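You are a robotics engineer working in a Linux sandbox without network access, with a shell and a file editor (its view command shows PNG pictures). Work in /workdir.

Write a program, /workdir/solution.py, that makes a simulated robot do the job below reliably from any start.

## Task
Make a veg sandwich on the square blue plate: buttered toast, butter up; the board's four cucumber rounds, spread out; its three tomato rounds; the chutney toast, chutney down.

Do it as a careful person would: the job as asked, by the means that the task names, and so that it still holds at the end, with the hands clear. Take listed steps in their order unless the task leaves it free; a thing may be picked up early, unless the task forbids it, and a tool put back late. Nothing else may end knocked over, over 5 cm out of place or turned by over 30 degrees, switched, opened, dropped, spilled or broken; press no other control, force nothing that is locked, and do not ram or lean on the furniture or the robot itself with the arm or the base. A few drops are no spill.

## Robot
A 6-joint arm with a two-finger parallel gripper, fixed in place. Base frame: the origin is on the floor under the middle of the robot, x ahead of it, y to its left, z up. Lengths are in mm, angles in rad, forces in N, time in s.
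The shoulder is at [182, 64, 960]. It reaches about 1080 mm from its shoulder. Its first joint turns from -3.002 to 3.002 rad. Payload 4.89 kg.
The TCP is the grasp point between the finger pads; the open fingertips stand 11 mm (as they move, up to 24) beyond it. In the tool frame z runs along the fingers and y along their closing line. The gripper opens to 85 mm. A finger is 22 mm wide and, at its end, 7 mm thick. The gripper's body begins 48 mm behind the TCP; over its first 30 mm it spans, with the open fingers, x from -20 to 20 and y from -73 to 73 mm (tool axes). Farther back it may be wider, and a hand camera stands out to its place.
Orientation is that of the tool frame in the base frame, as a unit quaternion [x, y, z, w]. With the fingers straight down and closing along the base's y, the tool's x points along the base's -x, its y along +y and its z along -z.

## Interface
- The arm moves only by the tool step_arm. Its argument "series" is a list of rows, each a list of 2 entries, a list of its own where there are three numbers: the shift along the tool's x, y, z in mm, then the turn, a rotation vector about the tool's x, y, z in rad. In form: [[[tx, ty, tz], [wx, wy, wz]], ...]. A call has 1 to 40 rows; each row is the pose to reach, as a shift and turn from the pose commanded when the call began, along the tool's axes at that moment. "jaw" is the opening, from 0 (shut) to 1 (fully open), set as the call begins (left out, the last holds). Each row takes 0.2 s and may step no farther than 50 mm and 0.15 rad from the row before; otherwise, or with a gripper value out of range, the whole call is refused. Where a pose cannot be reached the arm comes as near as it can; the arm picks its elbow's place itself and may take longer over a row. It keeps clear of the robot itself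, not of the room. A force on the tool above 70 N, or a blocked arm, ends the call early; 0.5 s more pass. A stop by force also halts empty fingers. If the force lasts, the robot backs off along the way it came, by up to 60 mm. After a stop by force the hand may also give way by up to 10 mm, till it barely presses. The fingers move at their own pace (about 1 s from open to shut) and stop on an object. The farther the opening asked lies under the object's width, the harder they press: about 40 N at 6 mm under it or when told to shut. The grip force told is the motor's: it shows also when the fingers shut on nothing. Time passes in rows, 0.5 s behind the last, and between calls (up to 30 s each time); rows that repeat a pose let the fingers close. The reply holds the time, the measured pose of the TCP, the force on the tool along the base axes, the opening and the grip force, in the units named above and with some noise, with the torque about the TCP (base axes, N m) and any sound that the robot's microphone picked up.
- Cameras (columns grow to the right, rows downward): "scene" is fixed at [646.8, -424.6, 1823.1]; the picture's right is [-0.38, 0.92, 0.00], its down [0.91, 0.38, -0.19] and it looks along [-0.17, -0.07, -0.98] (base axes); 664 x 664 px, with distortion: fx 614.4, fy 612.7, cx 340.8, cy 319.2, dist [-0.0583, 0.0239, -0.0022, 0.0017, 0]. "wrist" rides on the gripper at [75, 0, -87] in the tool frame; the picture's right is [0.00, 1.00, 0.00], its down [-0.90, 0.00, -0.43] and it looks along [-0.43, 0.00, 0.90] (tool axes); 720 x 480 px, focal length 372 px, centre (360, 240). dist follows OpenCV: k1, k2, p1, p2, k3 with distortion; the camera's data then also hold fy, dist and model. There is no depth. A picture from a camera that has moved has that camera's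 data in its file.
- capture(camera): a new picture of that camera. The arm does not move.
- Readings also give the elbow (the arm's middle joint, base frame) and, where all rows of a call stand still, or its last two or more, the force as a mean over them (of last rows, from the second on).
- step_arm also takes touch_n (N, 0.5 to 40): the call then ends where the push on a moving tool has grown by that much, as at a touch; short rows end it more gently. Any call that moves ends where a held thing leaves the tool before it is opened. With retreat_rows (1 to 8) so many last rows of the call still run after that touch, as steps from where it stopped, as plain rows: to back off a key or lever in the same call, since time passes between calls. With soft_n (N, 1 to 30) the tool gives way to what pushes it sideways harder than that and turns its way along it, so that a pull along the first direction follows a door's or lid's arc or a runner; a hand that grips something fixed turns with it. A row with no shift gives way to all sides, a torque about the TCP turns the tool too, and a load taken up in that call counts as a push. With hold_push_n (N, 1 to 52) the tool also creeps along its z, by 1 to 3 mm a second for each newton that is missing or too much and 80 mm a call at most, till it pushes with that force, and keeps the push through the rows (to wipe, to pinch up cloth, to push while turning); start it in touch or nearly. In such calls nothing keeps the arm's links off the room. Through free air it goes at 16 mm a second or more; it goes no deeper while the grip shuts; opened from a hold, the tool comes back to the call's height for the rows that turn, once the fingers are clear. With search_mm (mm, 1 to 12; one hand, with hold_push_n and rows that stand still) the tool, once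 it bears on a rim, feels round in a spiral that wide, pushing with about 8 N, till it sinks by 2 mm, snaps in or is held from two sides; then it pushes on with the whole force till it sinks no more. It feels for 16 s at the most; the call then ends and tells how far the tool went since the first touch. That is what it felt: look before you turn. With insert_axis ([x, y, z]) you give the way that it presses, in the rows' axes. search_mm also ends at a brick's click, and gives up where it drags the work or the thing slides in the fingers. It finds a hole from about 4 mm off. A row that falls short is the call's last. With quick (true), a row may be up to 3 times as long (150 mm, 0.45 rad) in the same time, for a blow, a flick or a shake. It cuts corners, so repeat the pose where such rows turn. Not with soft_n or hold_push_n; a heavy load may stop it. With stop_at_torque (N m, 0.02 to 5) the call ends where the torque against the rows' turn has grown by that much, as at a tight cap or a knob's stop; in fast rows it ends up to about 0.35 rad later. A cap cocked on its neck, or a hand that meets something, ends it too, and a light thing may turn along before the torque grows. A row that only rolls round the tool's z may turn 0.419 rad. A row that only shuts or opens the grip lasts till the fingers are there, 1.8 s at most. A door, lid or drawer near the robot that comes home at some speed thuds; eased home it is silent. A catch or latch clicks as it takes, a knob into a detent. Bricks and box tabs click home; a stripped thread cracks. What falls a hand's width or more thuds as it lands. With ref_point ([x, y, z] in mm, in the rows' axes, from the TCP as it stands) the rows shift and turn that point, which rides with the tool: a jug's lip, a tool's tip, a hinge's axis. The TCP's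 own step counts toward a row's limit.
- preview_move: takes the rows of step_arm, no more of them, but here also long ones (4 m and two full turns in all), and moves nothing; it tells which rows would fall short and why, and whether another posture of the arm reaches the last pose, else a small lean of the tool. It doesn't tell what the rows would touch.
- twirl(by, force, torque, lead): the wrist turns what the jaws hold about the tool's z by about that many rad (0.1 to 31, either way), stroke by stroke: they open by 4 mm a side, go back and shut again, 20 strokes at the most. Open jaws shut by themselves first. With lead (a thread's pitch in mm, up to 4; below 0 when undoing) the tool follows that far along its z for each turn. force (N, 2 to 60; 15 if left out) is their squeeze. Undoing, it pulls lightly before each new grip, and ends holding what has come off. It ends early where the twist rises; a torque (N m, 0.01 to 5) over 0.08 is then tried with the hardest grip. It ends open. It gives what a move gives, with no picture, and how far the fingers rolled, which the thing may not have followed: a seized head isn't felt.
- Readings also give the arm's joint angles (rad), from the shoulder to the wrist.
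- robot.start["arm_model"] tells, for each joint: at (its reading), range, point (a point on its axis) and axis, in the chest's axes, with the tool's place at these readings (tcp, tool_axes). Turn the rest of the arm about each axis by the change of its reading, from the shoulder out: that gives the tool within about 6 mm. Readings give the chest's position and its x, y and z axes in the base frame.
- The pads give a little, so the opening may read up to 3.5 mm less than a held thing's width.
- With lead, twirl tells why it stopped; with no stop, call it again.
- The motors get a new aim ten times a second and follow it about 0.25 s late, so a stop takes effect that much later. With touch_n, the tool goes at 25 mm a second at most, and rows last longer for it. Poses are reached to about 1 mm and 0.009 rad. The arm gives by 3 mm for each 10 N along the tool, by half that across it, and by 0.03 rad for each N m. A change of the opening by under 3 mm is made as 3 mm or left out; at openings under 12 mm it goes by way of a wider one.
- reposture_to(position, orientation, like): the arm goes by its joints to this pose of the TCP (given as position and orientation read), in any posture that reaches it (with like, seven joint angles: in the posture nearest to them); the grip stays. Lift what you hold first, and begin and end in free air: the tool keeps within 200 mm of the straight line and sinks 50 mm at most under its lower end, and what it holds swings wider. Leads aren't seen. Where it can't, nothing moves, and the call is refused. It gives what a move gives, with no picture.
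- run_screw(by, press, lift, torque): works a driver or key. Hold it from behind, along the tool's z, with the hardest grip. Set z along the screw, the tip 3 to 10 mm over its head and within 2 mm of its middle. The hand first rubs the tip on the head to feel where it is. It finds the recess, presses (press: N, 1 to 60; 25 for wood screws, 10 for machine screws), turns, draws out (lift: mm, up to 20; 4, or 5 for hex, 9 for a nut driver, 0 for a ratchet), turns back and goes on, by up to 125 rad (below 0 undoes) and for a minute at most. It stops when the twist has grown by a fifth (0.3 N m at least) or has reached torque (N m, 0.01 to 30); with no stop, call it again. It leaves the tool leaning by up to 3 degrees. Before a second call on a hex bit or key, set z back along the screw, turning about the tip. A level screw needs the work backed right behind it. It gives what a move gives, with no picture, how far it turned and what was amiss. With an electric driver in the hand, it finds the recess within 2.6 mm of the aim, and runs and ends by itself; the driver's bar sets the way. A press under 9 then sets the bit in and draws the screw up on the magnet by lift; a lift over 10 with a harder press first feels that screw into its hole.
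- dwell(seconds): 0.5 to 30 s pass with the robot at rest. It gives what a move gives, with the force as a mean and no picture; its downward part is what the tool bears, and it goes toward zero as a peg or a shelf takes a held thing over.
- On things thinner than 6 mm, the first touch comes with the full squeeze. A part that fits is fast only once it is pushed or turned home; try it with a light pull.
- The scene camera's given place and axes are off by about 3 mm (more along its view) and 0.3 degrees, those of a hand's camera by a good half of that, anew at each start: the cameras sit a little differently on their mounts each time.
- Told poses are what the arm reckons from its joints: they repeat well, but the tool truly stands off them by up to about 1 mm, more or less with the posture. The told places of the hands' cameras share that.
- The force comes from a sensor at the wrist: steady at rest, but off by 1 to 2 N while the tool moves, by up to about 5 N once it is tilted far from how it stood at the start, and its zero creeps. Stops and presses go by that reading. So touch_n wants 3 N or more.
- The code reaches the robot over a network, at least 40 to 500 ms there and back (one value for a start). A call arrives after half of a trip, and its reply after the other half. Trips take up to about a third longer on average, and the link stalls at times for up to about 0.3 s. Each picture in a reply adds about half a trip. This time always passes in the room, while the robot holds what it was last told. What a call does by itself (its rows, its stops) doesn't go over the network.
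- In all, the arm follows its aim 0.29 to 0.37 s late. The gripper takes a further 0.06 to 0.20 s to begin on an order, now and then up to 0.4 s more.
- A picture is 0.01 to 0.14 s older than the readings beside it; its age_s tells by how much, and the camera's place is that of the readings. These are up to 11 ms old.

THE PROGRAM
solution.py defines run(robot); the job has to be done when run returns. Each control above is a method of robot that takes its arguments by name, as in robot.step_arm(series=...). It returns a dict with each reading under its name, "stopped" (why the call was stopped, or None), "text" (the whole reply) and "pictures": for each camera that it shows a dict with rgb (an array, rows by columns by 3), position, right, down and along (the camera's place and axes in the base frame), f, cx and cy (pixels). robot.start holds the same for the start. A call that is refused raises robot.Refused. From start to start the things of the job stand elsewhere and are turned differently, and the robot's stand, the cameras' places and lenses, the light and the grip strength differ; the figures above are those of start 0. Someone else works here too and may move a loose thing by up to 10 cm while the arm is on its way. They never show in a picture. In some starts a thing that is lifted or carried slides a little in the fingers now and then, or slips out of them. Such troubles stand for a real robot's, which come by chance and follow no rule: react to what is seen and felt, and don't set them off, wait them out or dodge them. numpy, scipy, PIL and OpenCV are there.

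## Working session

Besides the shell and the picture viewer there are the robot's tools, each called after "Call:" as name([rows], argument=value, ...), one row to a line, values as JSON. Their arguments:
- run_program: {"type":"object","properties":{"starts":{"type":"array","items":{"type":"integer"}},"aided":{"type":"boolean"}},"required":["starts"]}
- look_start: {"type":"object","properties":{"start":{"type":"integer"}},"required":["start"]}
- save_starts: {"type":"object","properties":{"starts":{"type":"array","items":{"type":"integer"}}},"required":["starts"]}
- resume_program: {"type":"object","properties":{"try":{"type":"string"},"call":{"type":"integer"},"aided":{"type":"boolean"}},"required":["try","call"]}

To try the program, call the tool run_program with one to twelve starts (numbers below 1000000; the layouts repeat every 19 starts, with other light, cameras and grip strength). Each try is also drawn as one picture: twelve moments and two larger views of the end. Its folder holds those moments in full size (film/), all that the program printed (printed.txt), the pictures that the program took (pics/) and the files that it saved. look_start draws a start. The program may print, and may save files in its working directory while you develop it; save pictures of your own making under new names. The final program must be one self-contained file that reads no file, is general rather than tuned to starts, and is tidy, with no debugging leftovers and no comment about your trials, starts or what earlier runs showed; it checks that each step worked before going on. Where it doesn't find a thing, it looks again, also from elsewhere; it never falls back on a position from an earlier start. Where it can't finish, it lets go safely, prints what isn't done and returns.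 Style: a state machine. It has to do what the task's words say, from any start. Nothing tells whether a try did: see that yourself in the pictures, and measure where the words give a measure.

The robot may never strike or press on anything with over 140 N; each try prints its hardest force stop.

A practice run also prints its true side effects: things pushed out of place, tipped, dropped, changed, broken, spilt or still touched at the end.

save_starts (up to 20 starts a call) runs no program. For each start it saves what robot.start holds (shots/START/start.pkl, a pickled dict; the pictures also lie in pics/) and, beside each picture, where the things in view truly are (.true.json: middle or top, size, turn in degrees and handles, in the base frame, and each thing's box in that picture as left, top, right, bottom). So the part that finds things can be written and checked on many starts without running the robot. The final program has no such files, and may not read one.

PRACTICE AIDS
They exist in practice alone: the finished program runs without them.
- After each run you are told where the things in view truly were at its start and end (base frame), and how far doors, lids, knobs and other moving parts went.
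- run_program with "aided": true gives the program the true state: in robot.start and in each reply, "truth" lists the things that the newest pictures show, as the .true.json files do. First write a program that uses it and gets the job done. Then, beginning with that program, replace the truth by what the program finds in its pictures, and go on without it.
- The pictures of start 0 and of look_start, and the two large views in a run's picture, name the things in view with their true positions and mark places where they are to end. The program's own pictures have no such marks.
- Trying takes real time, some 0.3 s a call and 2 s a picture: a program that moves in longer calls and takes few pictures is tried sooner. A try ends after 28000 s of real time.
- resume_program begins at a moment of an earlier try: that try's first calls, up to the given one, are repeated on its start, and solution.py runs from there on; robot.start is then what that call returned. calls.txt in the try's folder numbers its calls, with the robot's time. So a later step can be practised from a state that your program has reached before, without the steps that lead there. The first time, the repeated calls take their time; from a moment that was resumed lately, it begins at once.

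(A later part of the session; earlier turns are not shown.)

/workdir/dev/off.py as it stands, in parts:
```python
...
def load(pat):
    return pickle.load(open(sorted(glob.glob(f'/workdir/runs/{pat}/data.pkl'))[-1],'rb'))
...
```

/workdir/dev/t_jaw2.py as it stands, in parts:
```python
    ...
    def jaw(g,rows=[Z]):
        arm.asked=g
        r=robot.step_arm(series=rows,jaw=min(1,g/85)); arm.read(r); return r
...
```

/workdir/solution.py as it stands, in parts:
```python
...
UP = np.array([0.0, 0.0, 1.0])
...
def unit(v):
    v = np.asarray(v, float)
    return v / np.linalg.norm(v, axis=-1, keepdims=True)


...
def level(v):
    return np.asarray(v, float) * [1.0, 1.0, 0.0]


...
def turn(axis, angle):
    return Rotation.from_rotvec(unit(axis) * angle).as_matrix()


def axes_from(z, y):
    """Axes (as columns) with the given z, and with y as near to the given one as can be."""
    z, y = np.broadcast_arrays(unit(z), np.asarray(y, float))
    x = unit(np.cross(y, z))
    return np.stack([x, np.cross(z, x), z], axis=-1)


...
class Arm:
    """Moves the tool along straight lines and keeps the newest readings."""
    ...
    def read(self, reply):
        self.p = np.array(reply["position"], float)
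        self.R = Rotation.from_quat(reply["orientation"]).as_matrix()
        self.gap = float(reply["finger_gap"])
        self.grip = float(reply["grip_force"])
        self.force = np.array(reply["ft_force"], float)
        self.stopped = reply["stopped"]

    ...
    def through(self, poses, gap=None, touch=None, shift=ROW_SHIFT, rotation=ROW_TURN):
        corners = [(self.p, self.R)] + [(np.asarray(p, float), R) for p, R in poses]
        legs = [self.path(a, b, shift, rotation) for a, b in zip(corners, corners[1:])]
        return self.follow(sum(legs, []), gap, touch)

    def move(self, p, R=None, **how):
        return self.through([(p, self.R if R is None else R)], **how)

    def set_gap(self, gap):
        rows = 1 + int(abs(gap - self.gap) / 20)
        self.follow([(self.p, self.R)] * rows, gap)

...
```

```bash
cd /workdir && ls -la . dev runs && cat dev/p1_arm.py dev/p2_view.py
```

```text
.:
total 44
drwxr-xr-x  7 agent agent 4096 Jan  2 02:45 .
drwxr-xr-x 22 root  root  4096 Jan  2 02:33 ..
drwxr-xr-x  2 agent agent 4096 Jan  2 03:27 dev
drwxr-xr-x  2 agent agent 4096 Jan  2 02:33 pics
drwxr-xr-x 30 agent agent 4096 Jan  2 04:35 runs
drwxr-xr-x 41 agent agent 4096 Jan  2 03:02 shots
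-rw-r--r--  1 agent agent 9750 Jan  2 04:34 solution.py
drwxr-xr-x  3 agent agent 4096 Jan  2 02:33 start0

dev:
total 52
drwxr-xr-x 2 agent agent 4096 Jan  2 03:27 .
drwxr-xr-x 7 agent agent 4096 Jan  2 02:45 ..
-rw-r--r-- 1 agent agent 1802 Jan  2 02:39 explore_base.py
-rw-r--r-- 1 agent agent  930 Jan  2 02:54 off.py
-rw-r--r-- 1 agent agent 8431 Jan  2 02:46 p1_arm.py
-rw-r--r-- 1 agent agent 2638 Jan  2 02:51 p2_view.py
-rw-r--r-- 1 agent agent 2756 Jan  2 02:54 t_collect.py
-rw-r--r-- 1 agent agent  668 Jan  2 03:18 t_jaw.py
-rw-r--r-- 1 agent agent 1319 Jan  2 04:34 t_jaw2.py
-rw-r--r-- 1 agent agent 1195 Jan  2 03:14 t_squeeze.py
-rw-r--r-- 1 agent agent 2302 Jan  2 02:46 t_toast.py

runs:
total 120
drwxr-xr-x 30 agent agent 4096 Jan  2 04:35 .
drwxr-xr-x  7 agent agent 4096 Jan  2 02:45 ..
drwxr-xr-x  4 agent agent 4096 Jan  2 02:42 002_start0
drwxr-xr-x  4 agent agent 4096 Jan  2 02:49 003_start0
drwxr-xr-x  4 agent agent 4096 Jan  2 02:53 004_start1
drwxr-xr-x  4 agent agent 4096 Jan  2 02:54 004_start13
drwxr-xr-x  4 agent agent 4096 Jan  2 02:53 004_start14
drwxr-xr-x  4 agent agent 4096 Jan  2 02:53 004_start4
drwxr-xr-x  4 agent agent 4096 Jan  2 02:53 004_start8
drwxr-xr-x  4 agent agent 4096 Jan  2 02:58 005_start19
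drwxr-xr-x  4 agent agent 4096 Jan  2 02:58 005_start22
drwxr-xr-x  4 agent agent 4096 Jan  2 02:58 005_start30
drwxr-xr-x  4 agent agent 4096 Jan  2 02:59 005_start34
drwxr-xr-x  4 agent agent 4096 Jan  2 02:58 005_start35
drwxr-xr-x  4 agent agent 4096 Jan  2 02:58 005_start36
drwxr-xr-x  4 agent agent 4096 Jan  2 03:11 007_start12
drwxr-xr-x  4 agent agent 4096 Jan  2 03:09 007_start22
drwxr-xr-x  4 agent agent 4096 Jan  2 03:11 007_start34
drwxr-xr-x  4 agent agent 4096 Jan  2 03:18 008_start12
drwxr-xr-x  4 agent agent 4096 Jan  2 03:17 008_start22
drwxr-xr-x  4 agent agent 4096 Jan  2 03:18 008_start30
drwxr-xr-x  4 agent agent 4096 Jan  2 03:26 009_start12
drwxr-xr-x  4 agent agent 4096 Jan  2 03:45 010_start22
drwxr-xr-x  4 agent agent 4096 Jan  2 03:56 011_start12
drwxr-xr-x  4 agent agent 4096 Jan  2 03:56 011_start22
drwxr-xr-x  4 agent agent 4096 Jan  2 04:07 012_start22
drwxr-xr-x  4 agent agent 4096 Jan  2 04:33 013_start12
drwxr-xr-x  4 agent agent 4096 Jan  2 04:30 013_start22
drwxr-xr-x  4 agent agent 4096 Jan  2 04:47 014_start12
drwxr-xr-x  4 agent agent 4096 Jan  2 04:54 014_start22
import itertools

import cv2
import numpy as np
from scipy import ndimage, optimize
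from scipy.spatial.transform import Rotation

UP = np.array([0.0, 0.0, 1.0])

# The hand, in tool axes (mm).
FULL_GAP = 85.0
FINGER_WIDTH = 22.0
FINGER_THICK = 7.0
CAMERA_PLACE = np.array([75.0, 0.0, -87.0])


class Trouble(Exception):
    """A step did not work."""


# ------------------------------------------------------------------ geometry

def unit(v):
    v = np.asarray(v, float)
    return v / np.linalg.norm(v, axis=-1, keepdims=True)


def heading(angle):
    angle = np.asarray(angle, float)
    return np.stack([np.cos(angle), np.sin(angle), np.zeros_like(angle)], axis=-1)


def bearing(v):
    return float(np.arctan2(v[1], v[0]))


def level(v):
    return np.asarray(v, float) * [1.0, 1.0, 0.0]


def wrap(angle, period=2 * np.pi):
    return (angle + period / 2) % period - period / 2


def angle_between(a, b):
    return np.arccos(np.clip(np.sum(unit(a) * unit(b), axis=-1), -1, 1))


def turn(axis, angle):
    return Rotation.from_rotvec(unit(axis) * angle).as_matrix()


def axes_from(z, y):
    """Axes (as columns) with the given z, and with y as near to the given one as can be."""
    z, y = np.broadcast_arrays(unit(z), np.asarray(y, float))
    x = unit(np.cross(y, z))
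    return np.stack([x, np.cross(z, x), z], axis=-1)


def tip_reach(gap):
    """How far the fingertips stand beyond the TCP at an opening."""
    return np.interp(gap, [0, 13, 25, 41, 50, 60, 72, 85], [24.3, 24.3, 24.0, 22.3, 21.0, 18.8, 15.6, 11.0])


def hand_points(gap):
    """Points on the outside of fingers, knuckles, body and camera, in tool axes."""
    tip, half = tip_reach(gap), gap / 2
    outline = [(half + FINGER_THICK, tip, 11), (half + 10, tip - 20, 11), (half + 16, tip - 36, 12),
               (half + 32, tip - 51, 14), (64 + gap / 9, -64 - gap / 4, 20), (45, -150, 45)]
    points = [(sx * w, sy * y, z) for y, z, w in outline for sx in (-1, 1) for sy in (-1, 1)]
    box = [CAMERA_PLACE + corner for corner in itertools.product((-22, 22), (-25, 25), (-30, 12))]
    return np.vstack([points, box])


# ----------------------------------------------------------------------- arm

class Kinematics:
    """The six-joint arm in closed form, with its lengths taken from the robot's own model."""

    def __init__(self, start):
        model = start["arm_model"]
        point, axis = np.array(model["point"]), np.array(model["axis"])
        side = axis[1]

        def across(v):
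            return np.linalg.norm(v - side * (v @ side))

        self.base = np.array(start["chest position"]) + point[0]
        self.upper = across(point[3] - point[1])
        self.fore = across(point[4] - point[3])
        self.offset = (point[5] - point[0]) @ side
        self.neck = abs((point[6] - point[5]) @ axis[5])
        self.tool = (np.array(model["tcp"]) - point[5]) @ axis[6]
        self.limits = np.delete(np.array(model["range"]), 2, axis=0)

    def solve(self, p, z):
        """The first five joints for TCPs and tool directions; also the wrist's middle axis and the spare reach."""
        p, z = np.broadcast_arrays(np.asarray(p, float), np.asarray(z, float))
        centre = p - self.tool * z - self.base
        radius = np.maximum(np.hypot(centre[..., 0], centre[..., 1]), self.offset + 1)
        swing = np.arctan2(centre[..., 1], centre[..., 0]) - np.arcsin(self.offset / radius)
        out, side = heading(swing), heading(swing + np.pi / 2)
        bend = np.arccos(np.clip(np.sum(z * side, -1), -1, 1))
        pitch = np.arctan2(-np.sum(z * out, -1), -z[..., 2]) + np.pi / 2
        neck = np.sin(pitch)[..., None] * out + np.cos(pitch)[..., None] * UP
        wrist = centre - self.neck * neck
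        r, h = np.sum(wrist * out, -1), wrist[..., 2]
        span = np.hypot(r, h)
        cosine = (span ** 2 - self.upper ** 2 - self.fore ** 2) / (2 * self.upper * self.fore)
        elbow = np.arccos(np.clip(cosine, -1, 1))
        shoulder = np.arctan2(r, h) - np.arctan2(self.fore * np.sin(elbow), self.upper + self.fore * np.cos(elbow))
        joints = np.stack([swing, shoulder, elbow, shoulder + elbow + np.pi / 2 - pitch, bend], -1)
        return joints, neck, self.upper + self.fore - span

    def roll(self, p, R):
        """The last joint's angle for poses."""
        z, x = R[..., 2], R[..., 0]
        neck = self.solve(p, z)[1]
        return np.arctan2(-np.sum(x * np.cross(z, neck), -1), -np.sum(x * neck, -1))

    def rolled(self, p, z, roll):
        """The tool's axes for a direction and an angle of the last joint."""
        neck = self.solve(p, z)[1]
        roll = np.asarray(roll, float)[..., None]
        x = -neck * np.cos(roll) - np.cross(z, neck) * np.sin(roll)
        return np.stack([x, np.cross(z, x), np.broadcast_to(z, x.shape)], axis=-1)

    def reaches(self, p, R, spare=6.0):
        """Which poses the arm reaches, clear of its limits and of the wrist's dead point."""
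        joints, _, left = self.solve(p, R[..., 2])
        inside = np.all((joints > self.limits[:5, 0] + 0.05) & (joints < self.limits[:5, 1] - 0.05), -1)
        return (inside & (left > spare) & (np.sin(joints[..., 4]) > 0.3)
                & (np.abs(self.roll(p, R)) < self.limits[5, 1] - 0.06))

    def wrist_points(self, p, R):
        """The middles of the wrist's housings."""
        joints, neck, _ = self.solve(p, R[:, 2])
        side = heading(joints[0] + np.pi / 2)
        centre = p - self.tool * R[:, 2]
        first = centre - self.neck * neck
        return np.array([centre + 70 * R[:, 2], centre, first, first - self.offset * side])


class Arm:
    """Moves the tool along straight lines and keeps the newest readings."""

    ROW_SHIFT, ROW_TURN, ROWS = 40.0, 0.135, 40

    def __init__(self, robot):
        self.robot = robot
        self.kin = Kinematics(robot.start)
        self.read(robot.start)
        self.asked = self.gap

    def read(self, reply):
        self.p = np.array(reply["position"], float)
        self.R = Rotation.from_quat(reply["orientation"]).as_matrix()
        self.gap = float(reply["finger_gap"])
        self.grip = float(reply["grip_force"])
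        self.force = np.array(reply["ft_force"], float)
        self.stopped = reply["stopped"]

    def path(self, start, end, shift=ROW_SHIFT, rotation=ROW_TURN):
        """Poses along a straight line, rolling the way that the last joint allows."""
        (p0, R0), (p1, R1) = start, end
        roll0, roll1 = self.kin.roll(p0, R0), self.kin.roll(p1, R1)
        count = max(1, int(np.ceil(np.linalg.norm(p1 - p0) / shift)))
        while True:
            t = np.linspace(0, 1, count + 1)[:, None]
            p = p0 + t * (p1 - p0)
            R = self.kin.rolled(p, unit(R0[:, 2] + t * (R1[:, 2] - R0[:, 2])), roll0 + t[:, 0] * (roll1 - roll0))
            steps = Rotation.from_matrix(np.swapaxes(R[:-1], 1, 2) @ R[1:]).magnitude()
            if steps.max() <= rotation or count > 200:
                return list(zip(p[1:], R[1:]))
            count = int(count * steps.max() / rotation) + 1

    def follow(self, poses, gap=None, touch=None):
        """Runs through poses; tells whether a call was stopped on the way."""
        options = {} if touch is None else {"touch_n": touch}
        if gap is not None and gap != self.asked:
            options["jaw"] = float(np.clip(gap / FULL_GAP, 0, 1))
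            self.asked = gap
        for first in range(0, len(poses), self.ROWS):
            rows = [[(self.R.T @ (p - self.p)).tolist(), Rotation.from_matrix(self.R.T @ R).as_rotvec().tolist()]
                    for p, R in poses[first:first + self.ROWS]]
            self.read(self.robot.step_arm(series=rows, **options))
            if self.stopped:
                return True
        return False

    def through(self, poses, gap=None, touch=None, shift=ROW_SHIFT, rotation=ROW_TURN):
        corners = [(self.p, self.R)] + [(np.asarray(p, float), R) for p, R in poses]
        legs = [self.path(a, b, shift, rotation) for a, b in zip(corners, corners[1:])]
        return self.follow(sum(legs, []), gap, touch)

    def move(self, p, R=None, **how):
        return self.through([(p, self.R if R is None else R)], **how)

    def set_gap(self, gap):
        rows = 1 + int(abs(gap - self.gap) / 20)
        self.follow([(self.p, self.R)] * rows, gap)

    def picture(self, camera="wrist"):
        return View(self.robot.capture(camera=camera)["pictures"][camera])


# ------------------------------------------------------------------- cameras

class View:
    """A picture with its camera's geometry."""

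    def __init__(self, picture):
        self.rgb = np.asarray(picture["rgb"])
        self.place = np.array(picture["position"], float)
        self.axes = np.array([picture["right"], picture["down"], picture["along"]], float)
        self.matrix = np.array([[picture["f"], 0, picture["cx"]],
                                [0, picture.get("fy", picture["f"]), picture["cy"]], [0, 0, 1]], float)
        self.dist = np.array(picture.get("dist", np.zeros(5)), float)

    def project(self, points):
        q = (np.asarray(points, float) - self.place) @ self.axes.T
        depth = np.maximum(q[..., 2], 1.0)
        x, y = np.clip(q[..., 0] / depth, -2, 2), np.clip(q[..., 1] / depth, -2, 2)
        k1, k2, p1, p2, k3 = self.dist
        r2 = x * x + y * y
        radial = 1 + r2 * (k1 + r2 * (k2 + r2 * k3))
        u = x * radial + 2 * p1 * x * y + p2 * (r2 + 2 * x * x)
        v = y * radial + p1 * (r2 + 2 * y * y) + 2 * p2 * x * y
        return np.stack([u, v], -1) * self.matrix.diagonal()[:2] + self.matrix[:2, 2] - 0.5

    def rays(self, pixels):
        pixels = np.asarray(pixels, float) + 0.5
        xy = cv2.undistortPoints(pixels.reshape(-1, 1, 2), self.matrix, self.dist).reshape(-1, 2)
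        return unit(np.column_stack([xy, np.ones(len(xy))]) @ self.axes).reshape(*pixels.shape[:-1], 3)

    def on_plane(self, pixels, height):
        rays = self.rays(pixels)
        return self.place + rays * ((height - self.place[2]) / np.minimum(rays[..., 2:], -0.05))


def viewpoint(arm, target, eye):
    """The handiest tool pose that has the hand camera at eye and the target clear of the fingers."""
    outward = bearing(eye - arm.kin.base)
    leans = [(0.0, 0.0)] + list(itertools.product((0.2, 0.4, 0.6), np.arange(8) * np.pi / 4))
    z = np.array([heading(outward + way) * np.sin(lean) - UP * np.cos(lean) for lean, way in leans])
    R = axes_from(z[:, None], heading(np.arange(36) * np.pi / 18)[None]).reshape(-1, 3, 3)
    p = eye - R @ CAMERA_PLACE
    sight = unit(target - eye) @ R
    aside = np.arcsin(sight[:, 1])
    ahead = np.arctan2(-sight[:, 0], sight[:, 2])
    good = arm.kin.reaches(p, R, spare=15) & (np.abs(aside) < 0.4) & (ahead > 0.15) & (ahead < 0.48)
    if not good.any():
        return None
    rolling = np.abs(arm.kin.roll(p, R) - arm.kin.roll(arm.p, arm.R))
    cost = 1.5 * angle_between(R[..., 2], -UP) + np.abs(aside) + np.abs(ahead - 0.33) + 0.25 * rolling
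    best = np.argmin(np.where(good, cost, np.inf))
    return p[best], R[best]
```

```bash
cd /workdir && cat dev/off.py dev/t_toast.py dev/t_collect.py dev/t_jaw2.py
```

```text
import pickle,glob,sys,json,time
for f in sorted(glob.glob('/workdir/dev/p[0-9]_*.py')): exec(compile(open(f).read(),f,'exec'))
def load(pat):
    return pickle.load(open(sorted(glob.glob(f'/workdir/runs/{pat}/data.pkl'))[-1],'rb'))
def grid(ims,cols,path='/tmp/m.png',scale=1):
    h=max(i.shape[0] for i in ims); w=max(i.shape[1] for i in ims)
    ims=[np.pad(i if i.ndim==3 else np.dstack([i]*3),((0,h-i.shape[0]),(0,w-i.shape[1]),(0,0))) for i in ims]
    while len(ims)%cols: ims.append(ims[0]*0)
    g=np.vstack([np.hstack(ims[i:i+cols]) for i in range(0,len(ims),cols)])
    if scale!=1: g=cv2.resize(g,None,fx=scale,fy=scale,interpolation=cv2.INTER_AREA if scale<1 else cv2.INTER_CUBIC)
    cv2.imwrite(path,g[...,::-1])
def crop(v,p,r,im=None):
    im=v.rgb if im is None else im
    u=np.round(v.project(p)).astype(int)
    return np.pad(im,((r,r),(r,r))+((0,0),)*(im.ndim-2))[max(u[1],0):u[1]+2*r,max(u[0],0):u[0]+2*r]

def run(robot):
    arm=Arm(robot)
    T={t['name']:t for t in robot.start['truth']} if isinstance(robot.start['truth'],list) else {t['name']:t for t in robot.start['truth']['things']}
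    def log(s): print(s,'p',arm.p,'gap',arm.gap,'grip',arm.grip,'F',arm.force,arm.stopped)
    def truth(name,cam='scene'):
        rep=robot.capture(camera=cam)
        for t in rep['truth']:
            if name in t['name']: print('   ',{k:v for k,v in t.items() if k not in('box','size')})
    plate=T['square blue plate']; pc=np.array(plate['centre']); 
    d=max((heading(np.radians(plate['yaw'])+k*np.pi/2) for k in range(4)),key=lambda v:-v[1])
    for name,upward,floor,squeeze in (('buttered toast',1,764,11.),('chutney toast',-1,777,8.)):
        t=T[name]; c=np.array(t['centre']); n=heading(np.radians(t['yaw'])-np.pi/2)
        if n[1]<0: n=-n
        R=axes_from(-UP,n)
        depth=20
        p=c+UP*(52.5-depth+24.3)
        arm.move(p+UP*70,R,gap=35); log('above')
        arm.move(p,R,touch=6); log('down')
        for g in (18,15,squeeze) if upward>0 else (squeeze,):
            arm.set_gap(g); log(f'gap {g}')
        arm.move(p+UP*110,R,shift=20); log('lift'); truth(name,'wrist')
        th=np.radians(28)
        z=d*np.cos(th)-UP*np.sin(th)
        R2=axes_from(z,UP*upward)
        nrm=R2[:,1]*upward
        far=np.array([pc[0],pc[1],floor])+d*52
        tcp=far+nrm*6.5-z*(105-depth+24.3)
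        print('reach',arm.kin.reaches(tcp,R2),arm.kin.solve(tcp,z)[0],arm.kin.roll(tcp,R2),arm.kin.wrist_points(tcp,R2))
        arm.move(tcp+UP*130,R2); log('over'); truth(name,'wrist')
        arm.move(tcp+UP*10,R2,shift=25); log('near')
        arm.move(tcp+UP*1,R2,shift=3,touch=3); log('touch'); truth(name); truth(name,'wrist')
        arm.set_gap(40); log('open'); truth(name,'wrist')
        th=np.radians(38); z=d*np.cos(th)-UP*np.sin(th); R3=axes_from(z,UP*upward); nrm=R3[:,1]*upward
        tip=np.array([pc[0],pc[1],floor+3])-d*(52.5-depth+5)
        tcp=tip+nrm*27-z*22.3
        arm.move(tcp,R3,shift=5,rotation=0.04,touch=5); log('lowered'); truth(name,'wrist')
        arm.move(tcp-d*22+UP*2,R3,shift=4); log('out'); truth(name,'wrist')
        arm.move(arm.p-d*40+UP*80,R3); log('away'); truth(name)
        arm.move(arm.p+UP*90,axes_from(-UP,[0,1,0]))
    truth('toast','wrist')
import pickle
def run(robot):
    arm=Arm(robot); data=[]
    T=robot.start['truth']
    N={t['name']:t for t in T}
    def look(tag,target,eye):
        pose=viewpoint(arm,np.array(target,float),np.array(eye,float))
        if pose is None: print('no pose',tag,target,eye); return
        hi=max(arm.p[2],pose[0][2])
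        arm.move(*pose)
        if np.linalg.norm(arm.p-pose[0])>4 or arm.stopped: print('short',tag,pose[0],arm.p,arm.stopped)
        rep=robot.capture(camera='wrist')
        data.append(dict(tag=tag,target=target,pic=rep['pictures']['wrist'],truth=rep['truth'],p=arm.p,R=arm.R,gap=arm.gap))
    pc=np.array(N['square blue plate']['centre'])
    rack=(np.array(N['buttered toast']['centre'])+N['chutney toast']['centre'])/2
    n=heading(np.radians(N['buttered toast']['yaw']-90))
    if n@(rack-arm.kin.base)>0: n=-n
    look('rack_top',rack,rack+UP*290)
    look('rack_front',rack+UP*20,rack+UP*250+n*170)
    look('rack_back',rack+UP*20,rack+UP*250-n*170)
    look('plate',pc,pc+UP*330-unit(level(pc-arm.kin.base))*60)
    look('plate2',pc,pc+UP*260+np.cross(UP,unit(level(pc-arm.kin.base)))*160)
    rounds=sorted([t for t in T if 'round' in t['name'] and abs(t['centre'][1]-pc[1])<220],key=lambda t:np.linalg.norm(t['centre']-pc))
    for t in rounds:
        c=np.array(t['centre']); out=unit(level(c-arm.kin.base)); side=np.cross(UP,out)
        back=max(50,np.linalg.norm(level(c-arm.kin.base))-860)
        for s in (-1,1):
            look(t['name'],c,c+UP*185-out*back+side*70*s)
    for kind,size in (('cucumber',41),('tomato',44)):
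        for t in rounds:
            c=np.array(t['centre'])
            if kind in t['name'] and t['tilt']==0 and np.linalg.norm(level(c-arm.kin.base))<900 and c[2]>770:
                R=axes_from(-UP,np.cross(UP,c-arm.kin.base)); p=c+UP*(-3.5+22.3)
                arm.move(p+UP*60,R,gap=size+12); arm.move(p+UP*6,R); arm.move(p-UP*6,R,touch=3,shift=3); o=f'{kind} {t["size"]} touch {arm.p[2]}'
                arm.move(arm.p+UP*2.5,R)
                for g in (size+2,size-1,size+6,size-2,size+6,size-3.5):
                    arm.set_gap(g); o+=f' | {g}:{arm.gap} {arm.grip}N'
                arm.move(arm.p+UP*50,R); o+=f' up {arm.gap} {arm.grip}'
                rep=robot.capture(camera='wrist'); data.append(dict(tag='held',pic=rep['pictures']['wrist'],truth=rep['truth'],p=arm.p,R=arm.R,gap=arm.gap))
                arm.move(p+UP*2,R); arm.set_gap(size+8); arm.move(p+UP*80,R); print(o)
                break
    arm.move(arm.kin.base+unit(level(rack-arm.kin.base))*450+UP*100,axes_from(-UP,[0,1,0]))
    rep=robot.capture(camera='scene'); data.append(dict(tag='scene',pic=rep['pictures']['scene'],truth=rep['truth'],p=arm.p,R=arm.R))
    pickle.dump(data,open('data.pkl','wb'))
import pickle
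def run(robot):
    arm=Arm(robot); log=[]
    T=robot.start['truth']; rng=np.random.default_rng(int(arm.p[0]))
    Z=[[0,0,0],[0,0,0]]
    def jaw(g,rows=[Z]):
        arm.asked=g
        r=robot.step_arm(series=rows,jaw=min(1,g/85)); arm.read(r); return r
    ts=[t for t in T if 'round' in t['name'] and t['tilt']==0 and t['centre'][2]>770]
    for i,t in enumerate(ts):
        c=np.array(t['centre']); y=unit(np.cross(UP,c-arm.kin.base)); a=bearing(y)-np.radians(t['yaw'])
        w=np.hypot(t['size'][0]*np.cos(a),t['size'][1]*np.sin(a))
        R=axes_from(-UP,y); p=c+UP*(-t['size'][2]/2+22.0)
        arm.move(p+UP*60,R,gap=w+9); arm.move(p+UP*6,R); arm.move(p+UP*2,R)
        k=2.2 if 'tom' in t['name'] else 4.0
        for n in range(48):
            stroke=rng.choice([12,22,36]); s=rng.choice([2.5,3.5,4.5,5.5])
            if w<30: break
            g0=jaw(w-s+stroke)['finger_gap']; r=jaw(w-s); g,F=r['finger_gap'],r['grip_force']
            if F>12 and g<w-s+0.5 or F<0.6:
                r2=robot.dwell(seconds=0.5); spike=True
            else: spike=False
            log.append((i,t['name'][:3],n,stroke,s,round(w,1),g0,g,F,spike))
            if spike: w=w-s-0.3
            else: w=0.6*w+0.4*(g+F/k)
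        jaw(w+14); arm.move(p+UP*80,R)
    pickle.dump(log,open('jaw.pkl','wb'))
```

```bash
cd /workdir && ls runs/013_start12 runs/014_start12 && head -c 5000 runs/013_start22/printed.txt; python3 -c "
import pickle,glob,numpy as np
L=[]
for f in glob.glob('runs/014_*/jaw.pkl'): L+=[(f[9:16],)+x for x in pickle.load(open(f,'rb'))]
print(len(L))
for x in L[:60]: print(x[1:4],x[4],x[5],'asked %.2f'%(x[6]-x[5]),'g0',x[7],'g',x[8],'F',x[9],x[10])
"
```

```text
runs/013_start12:
calls.txt
film
film.png
jaw.txt
pics
printed.txt
solution.py

runs/014_start12:
calls.txt
film
film.png
jaw.pkl
pics
printed.txt
solution.py
255
(0, 'cuc', 0) 22 5.5 asked 35.50 g0 57.2 g 38.4 F 14.1 False
(0, 'cuc', 1) 36 3.5 asked 37.90 g0 74.4 g 41.6 F 1.5 False
(0, 'cuc', 2) 36 2.5 asked 39.10 g0 75.6 g 48.0 F 0.9 False
(0, 'cuc', 3) 22 3.5 asked 40.80 g0 62.8 g 40.8 F 0.1 True
(0, 'cuc', 4) 36 3.5 asked 37.00 g0 72.8 g 38.8 F 6.1 False
(0, 'cuc', 5) 12 5.5 asked 34.90 g0 47.2 g 38.0 F 11.4 False
(0, 'cuc', 6) 22 4.5 asked 36.10 g0 58.0 g 38.4 F 6.9 False
(0, 'cuc', 7) 12 4.5 asked 35.90 g0 47.6 g 38.4 F 7.7 False
(0, 'cuc', 8) 22 3.5 asked 36.90 g0 58.8 g 38.8 F 5.6 False
(0, 'cuc', 9) 22 3.5 asked 36.80 g0 59.2 g 40.8 F 1.4 False
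(0, 'cuc', 10) 36 2.5 asked 38.10 g0 74.4 g 38.4 F 0.1 True
(0, 'cuc', 11) 12 2.5 asked 35.30 g0 47.6 g 36.4 F 6.1 False
(0, 'cuc', 12) 22 4.5 asked 33.40 g0 55.6 g 36.0 F 10.2 False
(0, 'cuc', 13) 12 2.5 asked 35.60 g0 48.0 g 35.6 F 20.2 True
(0, 'cuc', 14) 22 3.5 asked 31.80 g0 54.4 g 34.8 F 14.7 False
(0, 'cuc', 15) 12 2.5 asked 34.10 g0 45.6 g 35.6 F 5.5 False
(0, 'cuc', 16) 12 5.5 asked 31.20 g0 43.2 g 34.8 F 16.7 False
(0, 'cuc', 17) 22 3.5 asked 34.10 g0 56.4 g 35.6 F 6.7 False
(0, 'cuc', 18) 22 2.5 asked 35.00 g0 57.2 g 35.6 F 5.1 False
(0, 'cuc', 19) 12 4.5 asked 32.70 g0 45.2 g 35.2 F 10.9 False
(0, 'cuc', 20) 36 5.5 asked 32.00 g0 68.4 g 34.8 F 12.8 False
(0, 'cuc', 21) 22 5.5 asked 32.20 g0 54.0 g 35.2 F 11.2 False
(0, 'cuc', 22) 22 4.5 asked 33.30 g0 55.2 g 35.6 F 6.6 False
(0, 'cuc', 23) 36 2.5 asked 35.10 g0 70.8 g 36.0 F 3.4 False
(0, 'cuc', 24) 12 4.5 asked 32.80 g0 44.8 g 35.2 F 10.0 False
(0, 'cuc', 25) 36 3.5 asked 34.00 g0 70.4 g 33.6 F 32.8 True
(0, 'cuc', 26) 12 5.5 asked 28.20 g0 39.6 g 33.2 F 22.7 False
(0, 'cuc', 27) 12 4.5 asked 31.20 g0 42.8 g 34.0 F 10.9 False
(0, 'cuc', 28) 36 2.5 asked 33.60 g0 70.0 g 34.4 F 6.4 False
(0, 'cuc', 29) 12 4.5 asked 31.60 g0 44.0 g 34.0 F 9.7 False
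(0, 'cuc', 30) 12 2.5 asked 33.70 g0 45.6 g 34.8 F 4.9 False
(0, 'cuc', 31) 12 3.5 asked 32.60 g0 44.4 g 34.4 F 5.8 False
(0, 'cuc', 32) 22 5.5 asked 30.50 g0 53.2 g 33.6 F 14.7 False
(0, 'cuc', 33) 22 2.5 asked 34.00 g0 55.6 g 35.2 F 3.6 False
(0, 'cuc', 34) 22 4.5 asked 31.90 g0 53.6 g 34.0 F 9.1 False
(0, 'cuc', 35) 12 5.5 asked 30.80 g0 42.4 g 33.6 F 14.5 False
(0, 'cuc', 36) 22 2.5 asked 34.20 g0 56.8 g 35.2 F 3.1 False
(0, 'cuc', 37) 22 4.5 asked 31.90 g0 53.6 g 34.0 F 10.1 False
(0, 'cuc', 38) 12 5.5 asked 31.00 g0 43.2 g 33.6 F 13.6 False
(0, 'cuc', 39) 22 5.5 asked 31.20 g0 52.8 g 34.0 F 11.2 False
(0, 'cuc', 40) 36 5.5 asked 31.20 g0 67.2 g 34.0 F 11.6 False
(0, 'cuc', 41) 12 3.5 asked 33.30 g0 45.2 g 34.8 F 5.1 False
(0, 'cuc', 42) 12 2.5 asked 34.00 g0 46.4 g 34.8 F 5.7 False
(0, 'cuc', 43) 12 2.5 asked 33.90 g0 46.4 g 34.4 F 5.6 False
(0, 'cuc', 44) 22 5.5 asked 30.70 g0 53.2 g 33.6 F 12.5 False
(0, 'cuc', 45) 36 4.5 asked 31.90 g0 68.0 g 34.0 F 8.6 False
(0, 'cuc', 46) 22 2.5 asked 33.80 g0 55.6 g 34.8 F 3.7 False
(0, 'cuc', 47) 22 5.5 asked 30.60 g0 52.8 g 33.6 F 14.4 False
(1, 'cuc', 0) 12 4.5 asked 36.50 g0 47.6 g 38.4 F 6.1 False
(1, 'cuc', 1) 22 5.5 asked 35.10 g0 57.6 g 37.6 F 11.0 False
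(1, 'cuc', 2) 36 3.5 asked 37.00 g0 73.6 g 38.4 F 4.8 False
(1, 'cuc', 3) 22 5.5 asked 34.60 g0 56.8 g 37.2 F 10.5 False
(1, 'cuc', 4) 12 5.5 asked 34.50 g0 46.4 g 37.2 F 11.2 False
(1, 'cuc', 5) 36 4.5 asked 35.50 g0 71.2 g 37.6 F 7.2 False
(1, 'cuc', 6) 12 2.5 asked 37.30 g0 49.2 g 38.4 F 3.3 False
(1, 'cuc', 7) 22 4.5 asked 35.00 g0 56.8 g 37.2 F 9.6 False
(1, 'cuc', 8) 12 3.5 asked 36.10 g0 48.4 g 36.4 F 0.0 True
(1, 'cuc', 9) 36 4.5 asked 31.30 g0 67.6 g 34.8 F 15.8 False
(1, 'cuc', 10) 36 3.5 asked 33.50 g0 69.6 g 35.6 F 7.8 False
(1, 'cuc', 11) 36 3.5 asked 33.70 g0 70.0 g 35.6 F 6.9 False
```

```bash
cd /workdir && sed -n '/^def run/,$p' runs/013_start22/solution.py; wc runs/013_start22/jaw.txt; head -c 7000 runs/013_start22/jaw.txt
```

```text
def run(robot):
    arm=Arm(robot); log=[]
    T=robot.start['truth']
    Z=[[0,0,0],[0,0,0]]
    def jaw(g,rows=[Z]):
        arm.asked=g
        r=robot.step_arm(series=rows,jaw=g/85); arm.read(r); return r
    ts=[t for t in T if 'round' in t['name'] and t['tilt']==0 and t['centre'][2]>770]
    for t in ts:
        c=np.array(t['centre']); y=unit(np.cross(UP,c-arm.kin.base)); a=bearing(y)-np.radians(t['yaw'])
        w=np.hypot(t['size'][0]*np.cos(a),t['size'][1]*np.sin(a))
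        R=axes_from(-UP,y); p=c+UP*(-t['size'][2]/2+22.0)
        arm.move(p+UP*60,R,gap=w+9); arm.move(p+UP*6,R); arm.move(p+UP*1.5,R); p0=arm.p
        o=f'{t["name"][:3]} {t["size"][:2]} w={w:.1f} z0={p0[2]}'
        s=-0.5; done=False
        while not done and s<5:
            rs=[]; ts_=[]
            for k in range(14):
                r=jaw(w-s); rs.append((w-r['finger_gap'],r['grip_force'])); jaw(w-s+5)
                if r['grip_force']>10 or (s>1.5 and r['grip_force']<0.25 and peak>1.2): done=True; break
                if k==1 and max(x[1] for x in rs)<0.5: break
            f=np.array(rs); peak=np.median(f[:,1]) if not done else 0
            o+=f'\n   s={s:.2f} n={len(rs)} g {f[:,0].min():.1f}..{f[:,0].max():.1f} F {f[:,1].min()} {np.median(f[:,1]):.1f} {f[:,1].max()}'+(' SPIKE' if done else '')
            s+=0.5
        jaw(w+9); arm.move(p+UP*80,R); log.append(o)
    open('jaw.txt','w').write('\n'.join(log))
  47  372 1910 runs/013_start22/jaw.txt
cuc [41.0, 41.0] w=41.0 z0=795.2
   s=-0.50 n=2 g -0.2..-0.2 F 0.0 0.1 0.1
   s=0.00 n=2 g -0.2..-0.2 F 0.1 0.1 0.1
   s=0.50 n=14 g -0.2..0.2 F 0.0 0.6 1.6
   s=1.00 n=14 g 0.2..1.4 F 0.3 1.4 5.2
   s=1.50 n=3 g 0.6..2.6 F 2.2 3.1 19.0 SPIKE
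cuc [41.0, 41.0] w=41.0 z0=794.7
   s=-0.50 n=2 g -0.6..-0.6 F 0.0 0.0 0.0
   s=0.00 n=2 g -0.6..-0.6 F 0.1 0.1 0.1
   s=0.50 n=2 g 0.6..0.6 F 0.0 0.1 0.1
   s=1.00 n=2 g 0.6..0.6 F 0.0 0.1 0.1
   s=1.50 n=14 g 1.0..1.4 F 0.0 0.1 0.8
   s=2.00 n=14 g 1.0..1.8 F 0.5 0.9 1.7
   s=2.50 n=14 g 2.2..2.6 F 0.0 0.1 0.5
   s=3.00 n=14 g 2.6..3.0 F 0.0 0.2 1.1
   s=3.50 n=14 g 2.6..3.0 F 0.3 1.2 1.9
   s=4.00 n=1 g 5.4..5.4 F 26.0 26.0 26.0 SPIKE
cuc [40.0, 42.0] w=40.8 z0=795.0
   s=-0.50 n=2 g -0.0..-0.0 F 0.0 0.1 0.1
   s=0.00 n=2 g -0.0..-0.0 F 0.0 0.1 0.1
   s=0.50 n=2 g 0.4..0.8 F 0.2 0.2 0.2
   s=1.00 n=2 g 0.4..0.4 F 0.1 0.2 0.3
   s=1.50 n=14 g 0.8..1.2 F 0.5 1.0 2.4
   s=2.00 n=1 g 5.2..5.2 F 22.6 22.6 22.6 SPIKE
tom [43.0, 45.0] w=44.6 z0=795.3
   s=-0.50 n=2 g -1.0..-1.0 F 0.0 0.1 0.1
   s=0.00 n=2 g -0.2..-0.2 F 0.0 0.0 0.0
   s=0.50 n=14 g -0.2..0.6 F 0.0 0.5 1.5
   s=1.00 n=14 g 0.2..1.0 F 0.3 0.6 1.3
   s=1.50 n=14 g 1.0..2.2 F 0.0 0.1 3.8
   s=2.00 n=2 g 1.8..1.8 F 0.0 0.1 0.1
   s=2.50 n=2 g 1.8..1.8 F 0.1 0.1 0.1
   s=3.00 n=2 g 3.0..3.0 F 0.0 0.1 0.2
   s=3.50 n=2 g 3.0..3.0 F 0.0 0.0 0.0
   s=4.00 n=14 g 3.4..3.8 F 0.0 0.1 0.6
   s=4.50 n=14 g 3.8..4.6 F 0.1 0.8 1.4
tom [45.0, 43.0] w=44.2 z0=794.9
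   s=-0.50 n=2 g -1.0..-1.0 F 0.1 0.1 0.1
   s=0.00 n=2 g -0.2..-0.2 F 0.0 0.1 0.1
   s=0.50 n=14 g -0.2..0.6 F 0.1 0.6 0.9
   s=1.00 n=14 g 0.2..1.0 F 0.1 0.9 1.5
   s=1.50 n=2 g 1.4..1.4 F 0.0 0.0 0.0
   s=2.00 n=2 g 2.2..2.2 F 0.0 0.0 0.0
   s=2.50 n=2 g 2.2..2.2 F 0.1 0.1 0.1
   s=3.00 n=2 g 3.4..3.4 F 0.1 0.1 0.1
   s=3.50 n=2 g 3.4..3.4 F 0.0 0.1 0.1
   s=4.00 n=2 g 3.8..3.8 F 0.4 0.4 0.4
   s=4.50 n=14 g 3.8..4.2 F 0.3 0.8 1.4
```

```bash
cd /workdir
cat > dev/build.sh <<'EOF'
#!/bin/bash
# usage: build.sh [test file]   (without a test file: all parts)
cd /workdir
python3 - "$@" <<'PY'
import sys,glob
parts=sorted(glob.glob('dev/p[0-9]_*.py'))
if len(sys.argv)>1:
    keep=sys.argv[2] if len(sys.argv)>2 else '123456789'
    parts=[p for p in parts if p[5] in keep]+[sys.argv[1]]
open('solution.py','w').write('\n\n\n'.join(open(p).read().strip('\n') for p in parts)+'\n')
PY
python3 -c "import ast;ast.parse(open('/workdir/solution.py').read())" && wc -l solution.py
EOF
chmod +x dev/build.sh
cat > dev/t_pinch.py <<'EOF'
import pickle
def run(robot):
    arm=Arm(robot); log=[]
    T=robot.start['truth']; rng=np.random.default_rng(int(arm.p[0]))
    ts=[t for t in T if 'round' in t['name'] and t['tilt']==0 and t['centre'][2]>770 and np.linalg.norm(level(np.array(t['centre'])-arm.kin.base))<900]
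    def near(c):
        tr=[t for t in robot.capture(camera='wrist')['truth'] if 'round' in t['name']]
        return min(tr,key=lambda t:np.linalg.norm(np.array(t['centre'])-c))
    for i,t in enumerate(ts[:4]):
        c=np.array(t['centre']); y=unit(np.cross(UP,c-arm.kin.base)); w=np.mean(t['size'][:2])
        R=axes_from(-UP,y); p=c+UP*(-t['size'][2]/2+22.0+2.0)
        arm.move(p+UP*60,R,gap=w+9); arm.move(p+UP*6,R); arm.move(p,R)
        for rep in range(5):
            seq=[]; asked=w+1.6+rng.uniform(0,0.25); ok=False
            while asked>w-6:
                arm.set_gap(asked); seq.append((round(asked,2),arm.gap,arm.grip))
                if arm.grip>0.3:
                    f=arm.grip; arm.read(robot.dwell(seconds=0.5)); seq.append(('d',arm.gap,arm.grip))
                    if (f+arm.grip)/2>0.35: ok=True; break
                arm.set_gap(asked+4.5); asked-=0.25
            if not ok: log.append((i,t['name'],t['size'],seq,None)); break
            q=p+UP*45
            arm.through([(q,R),(q-unit(level(c-arm.kin.base))*100,turn(UP,0.6)@R),(q,R)],shift=25)
            h=near(q-UP*20)
            log.append((i,t['name'],t['size'],seq,dict(gap=arm.gap,F=arm.grip,stopped=arm.stopped,off=np.round(np.array(h['centre'])-(c+UP*45),1),tilt=h['tilt'])))
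            arm.move(p+UP*5,R,shift=25); arm.move(p+UP*0.5,R); arm.set_gap(w+9+rng.uniform(0,1)); arm.move(p,R)
            if abs(log[-1][4]['off'][2])>10: break
        arm.move(p+UP*80,R)
    pickle.dump(log,open('pinch.pkl','wb'))
EOF
dev/build.sh dev/t_pinch.py 1
```

```text
235 solution.py
```

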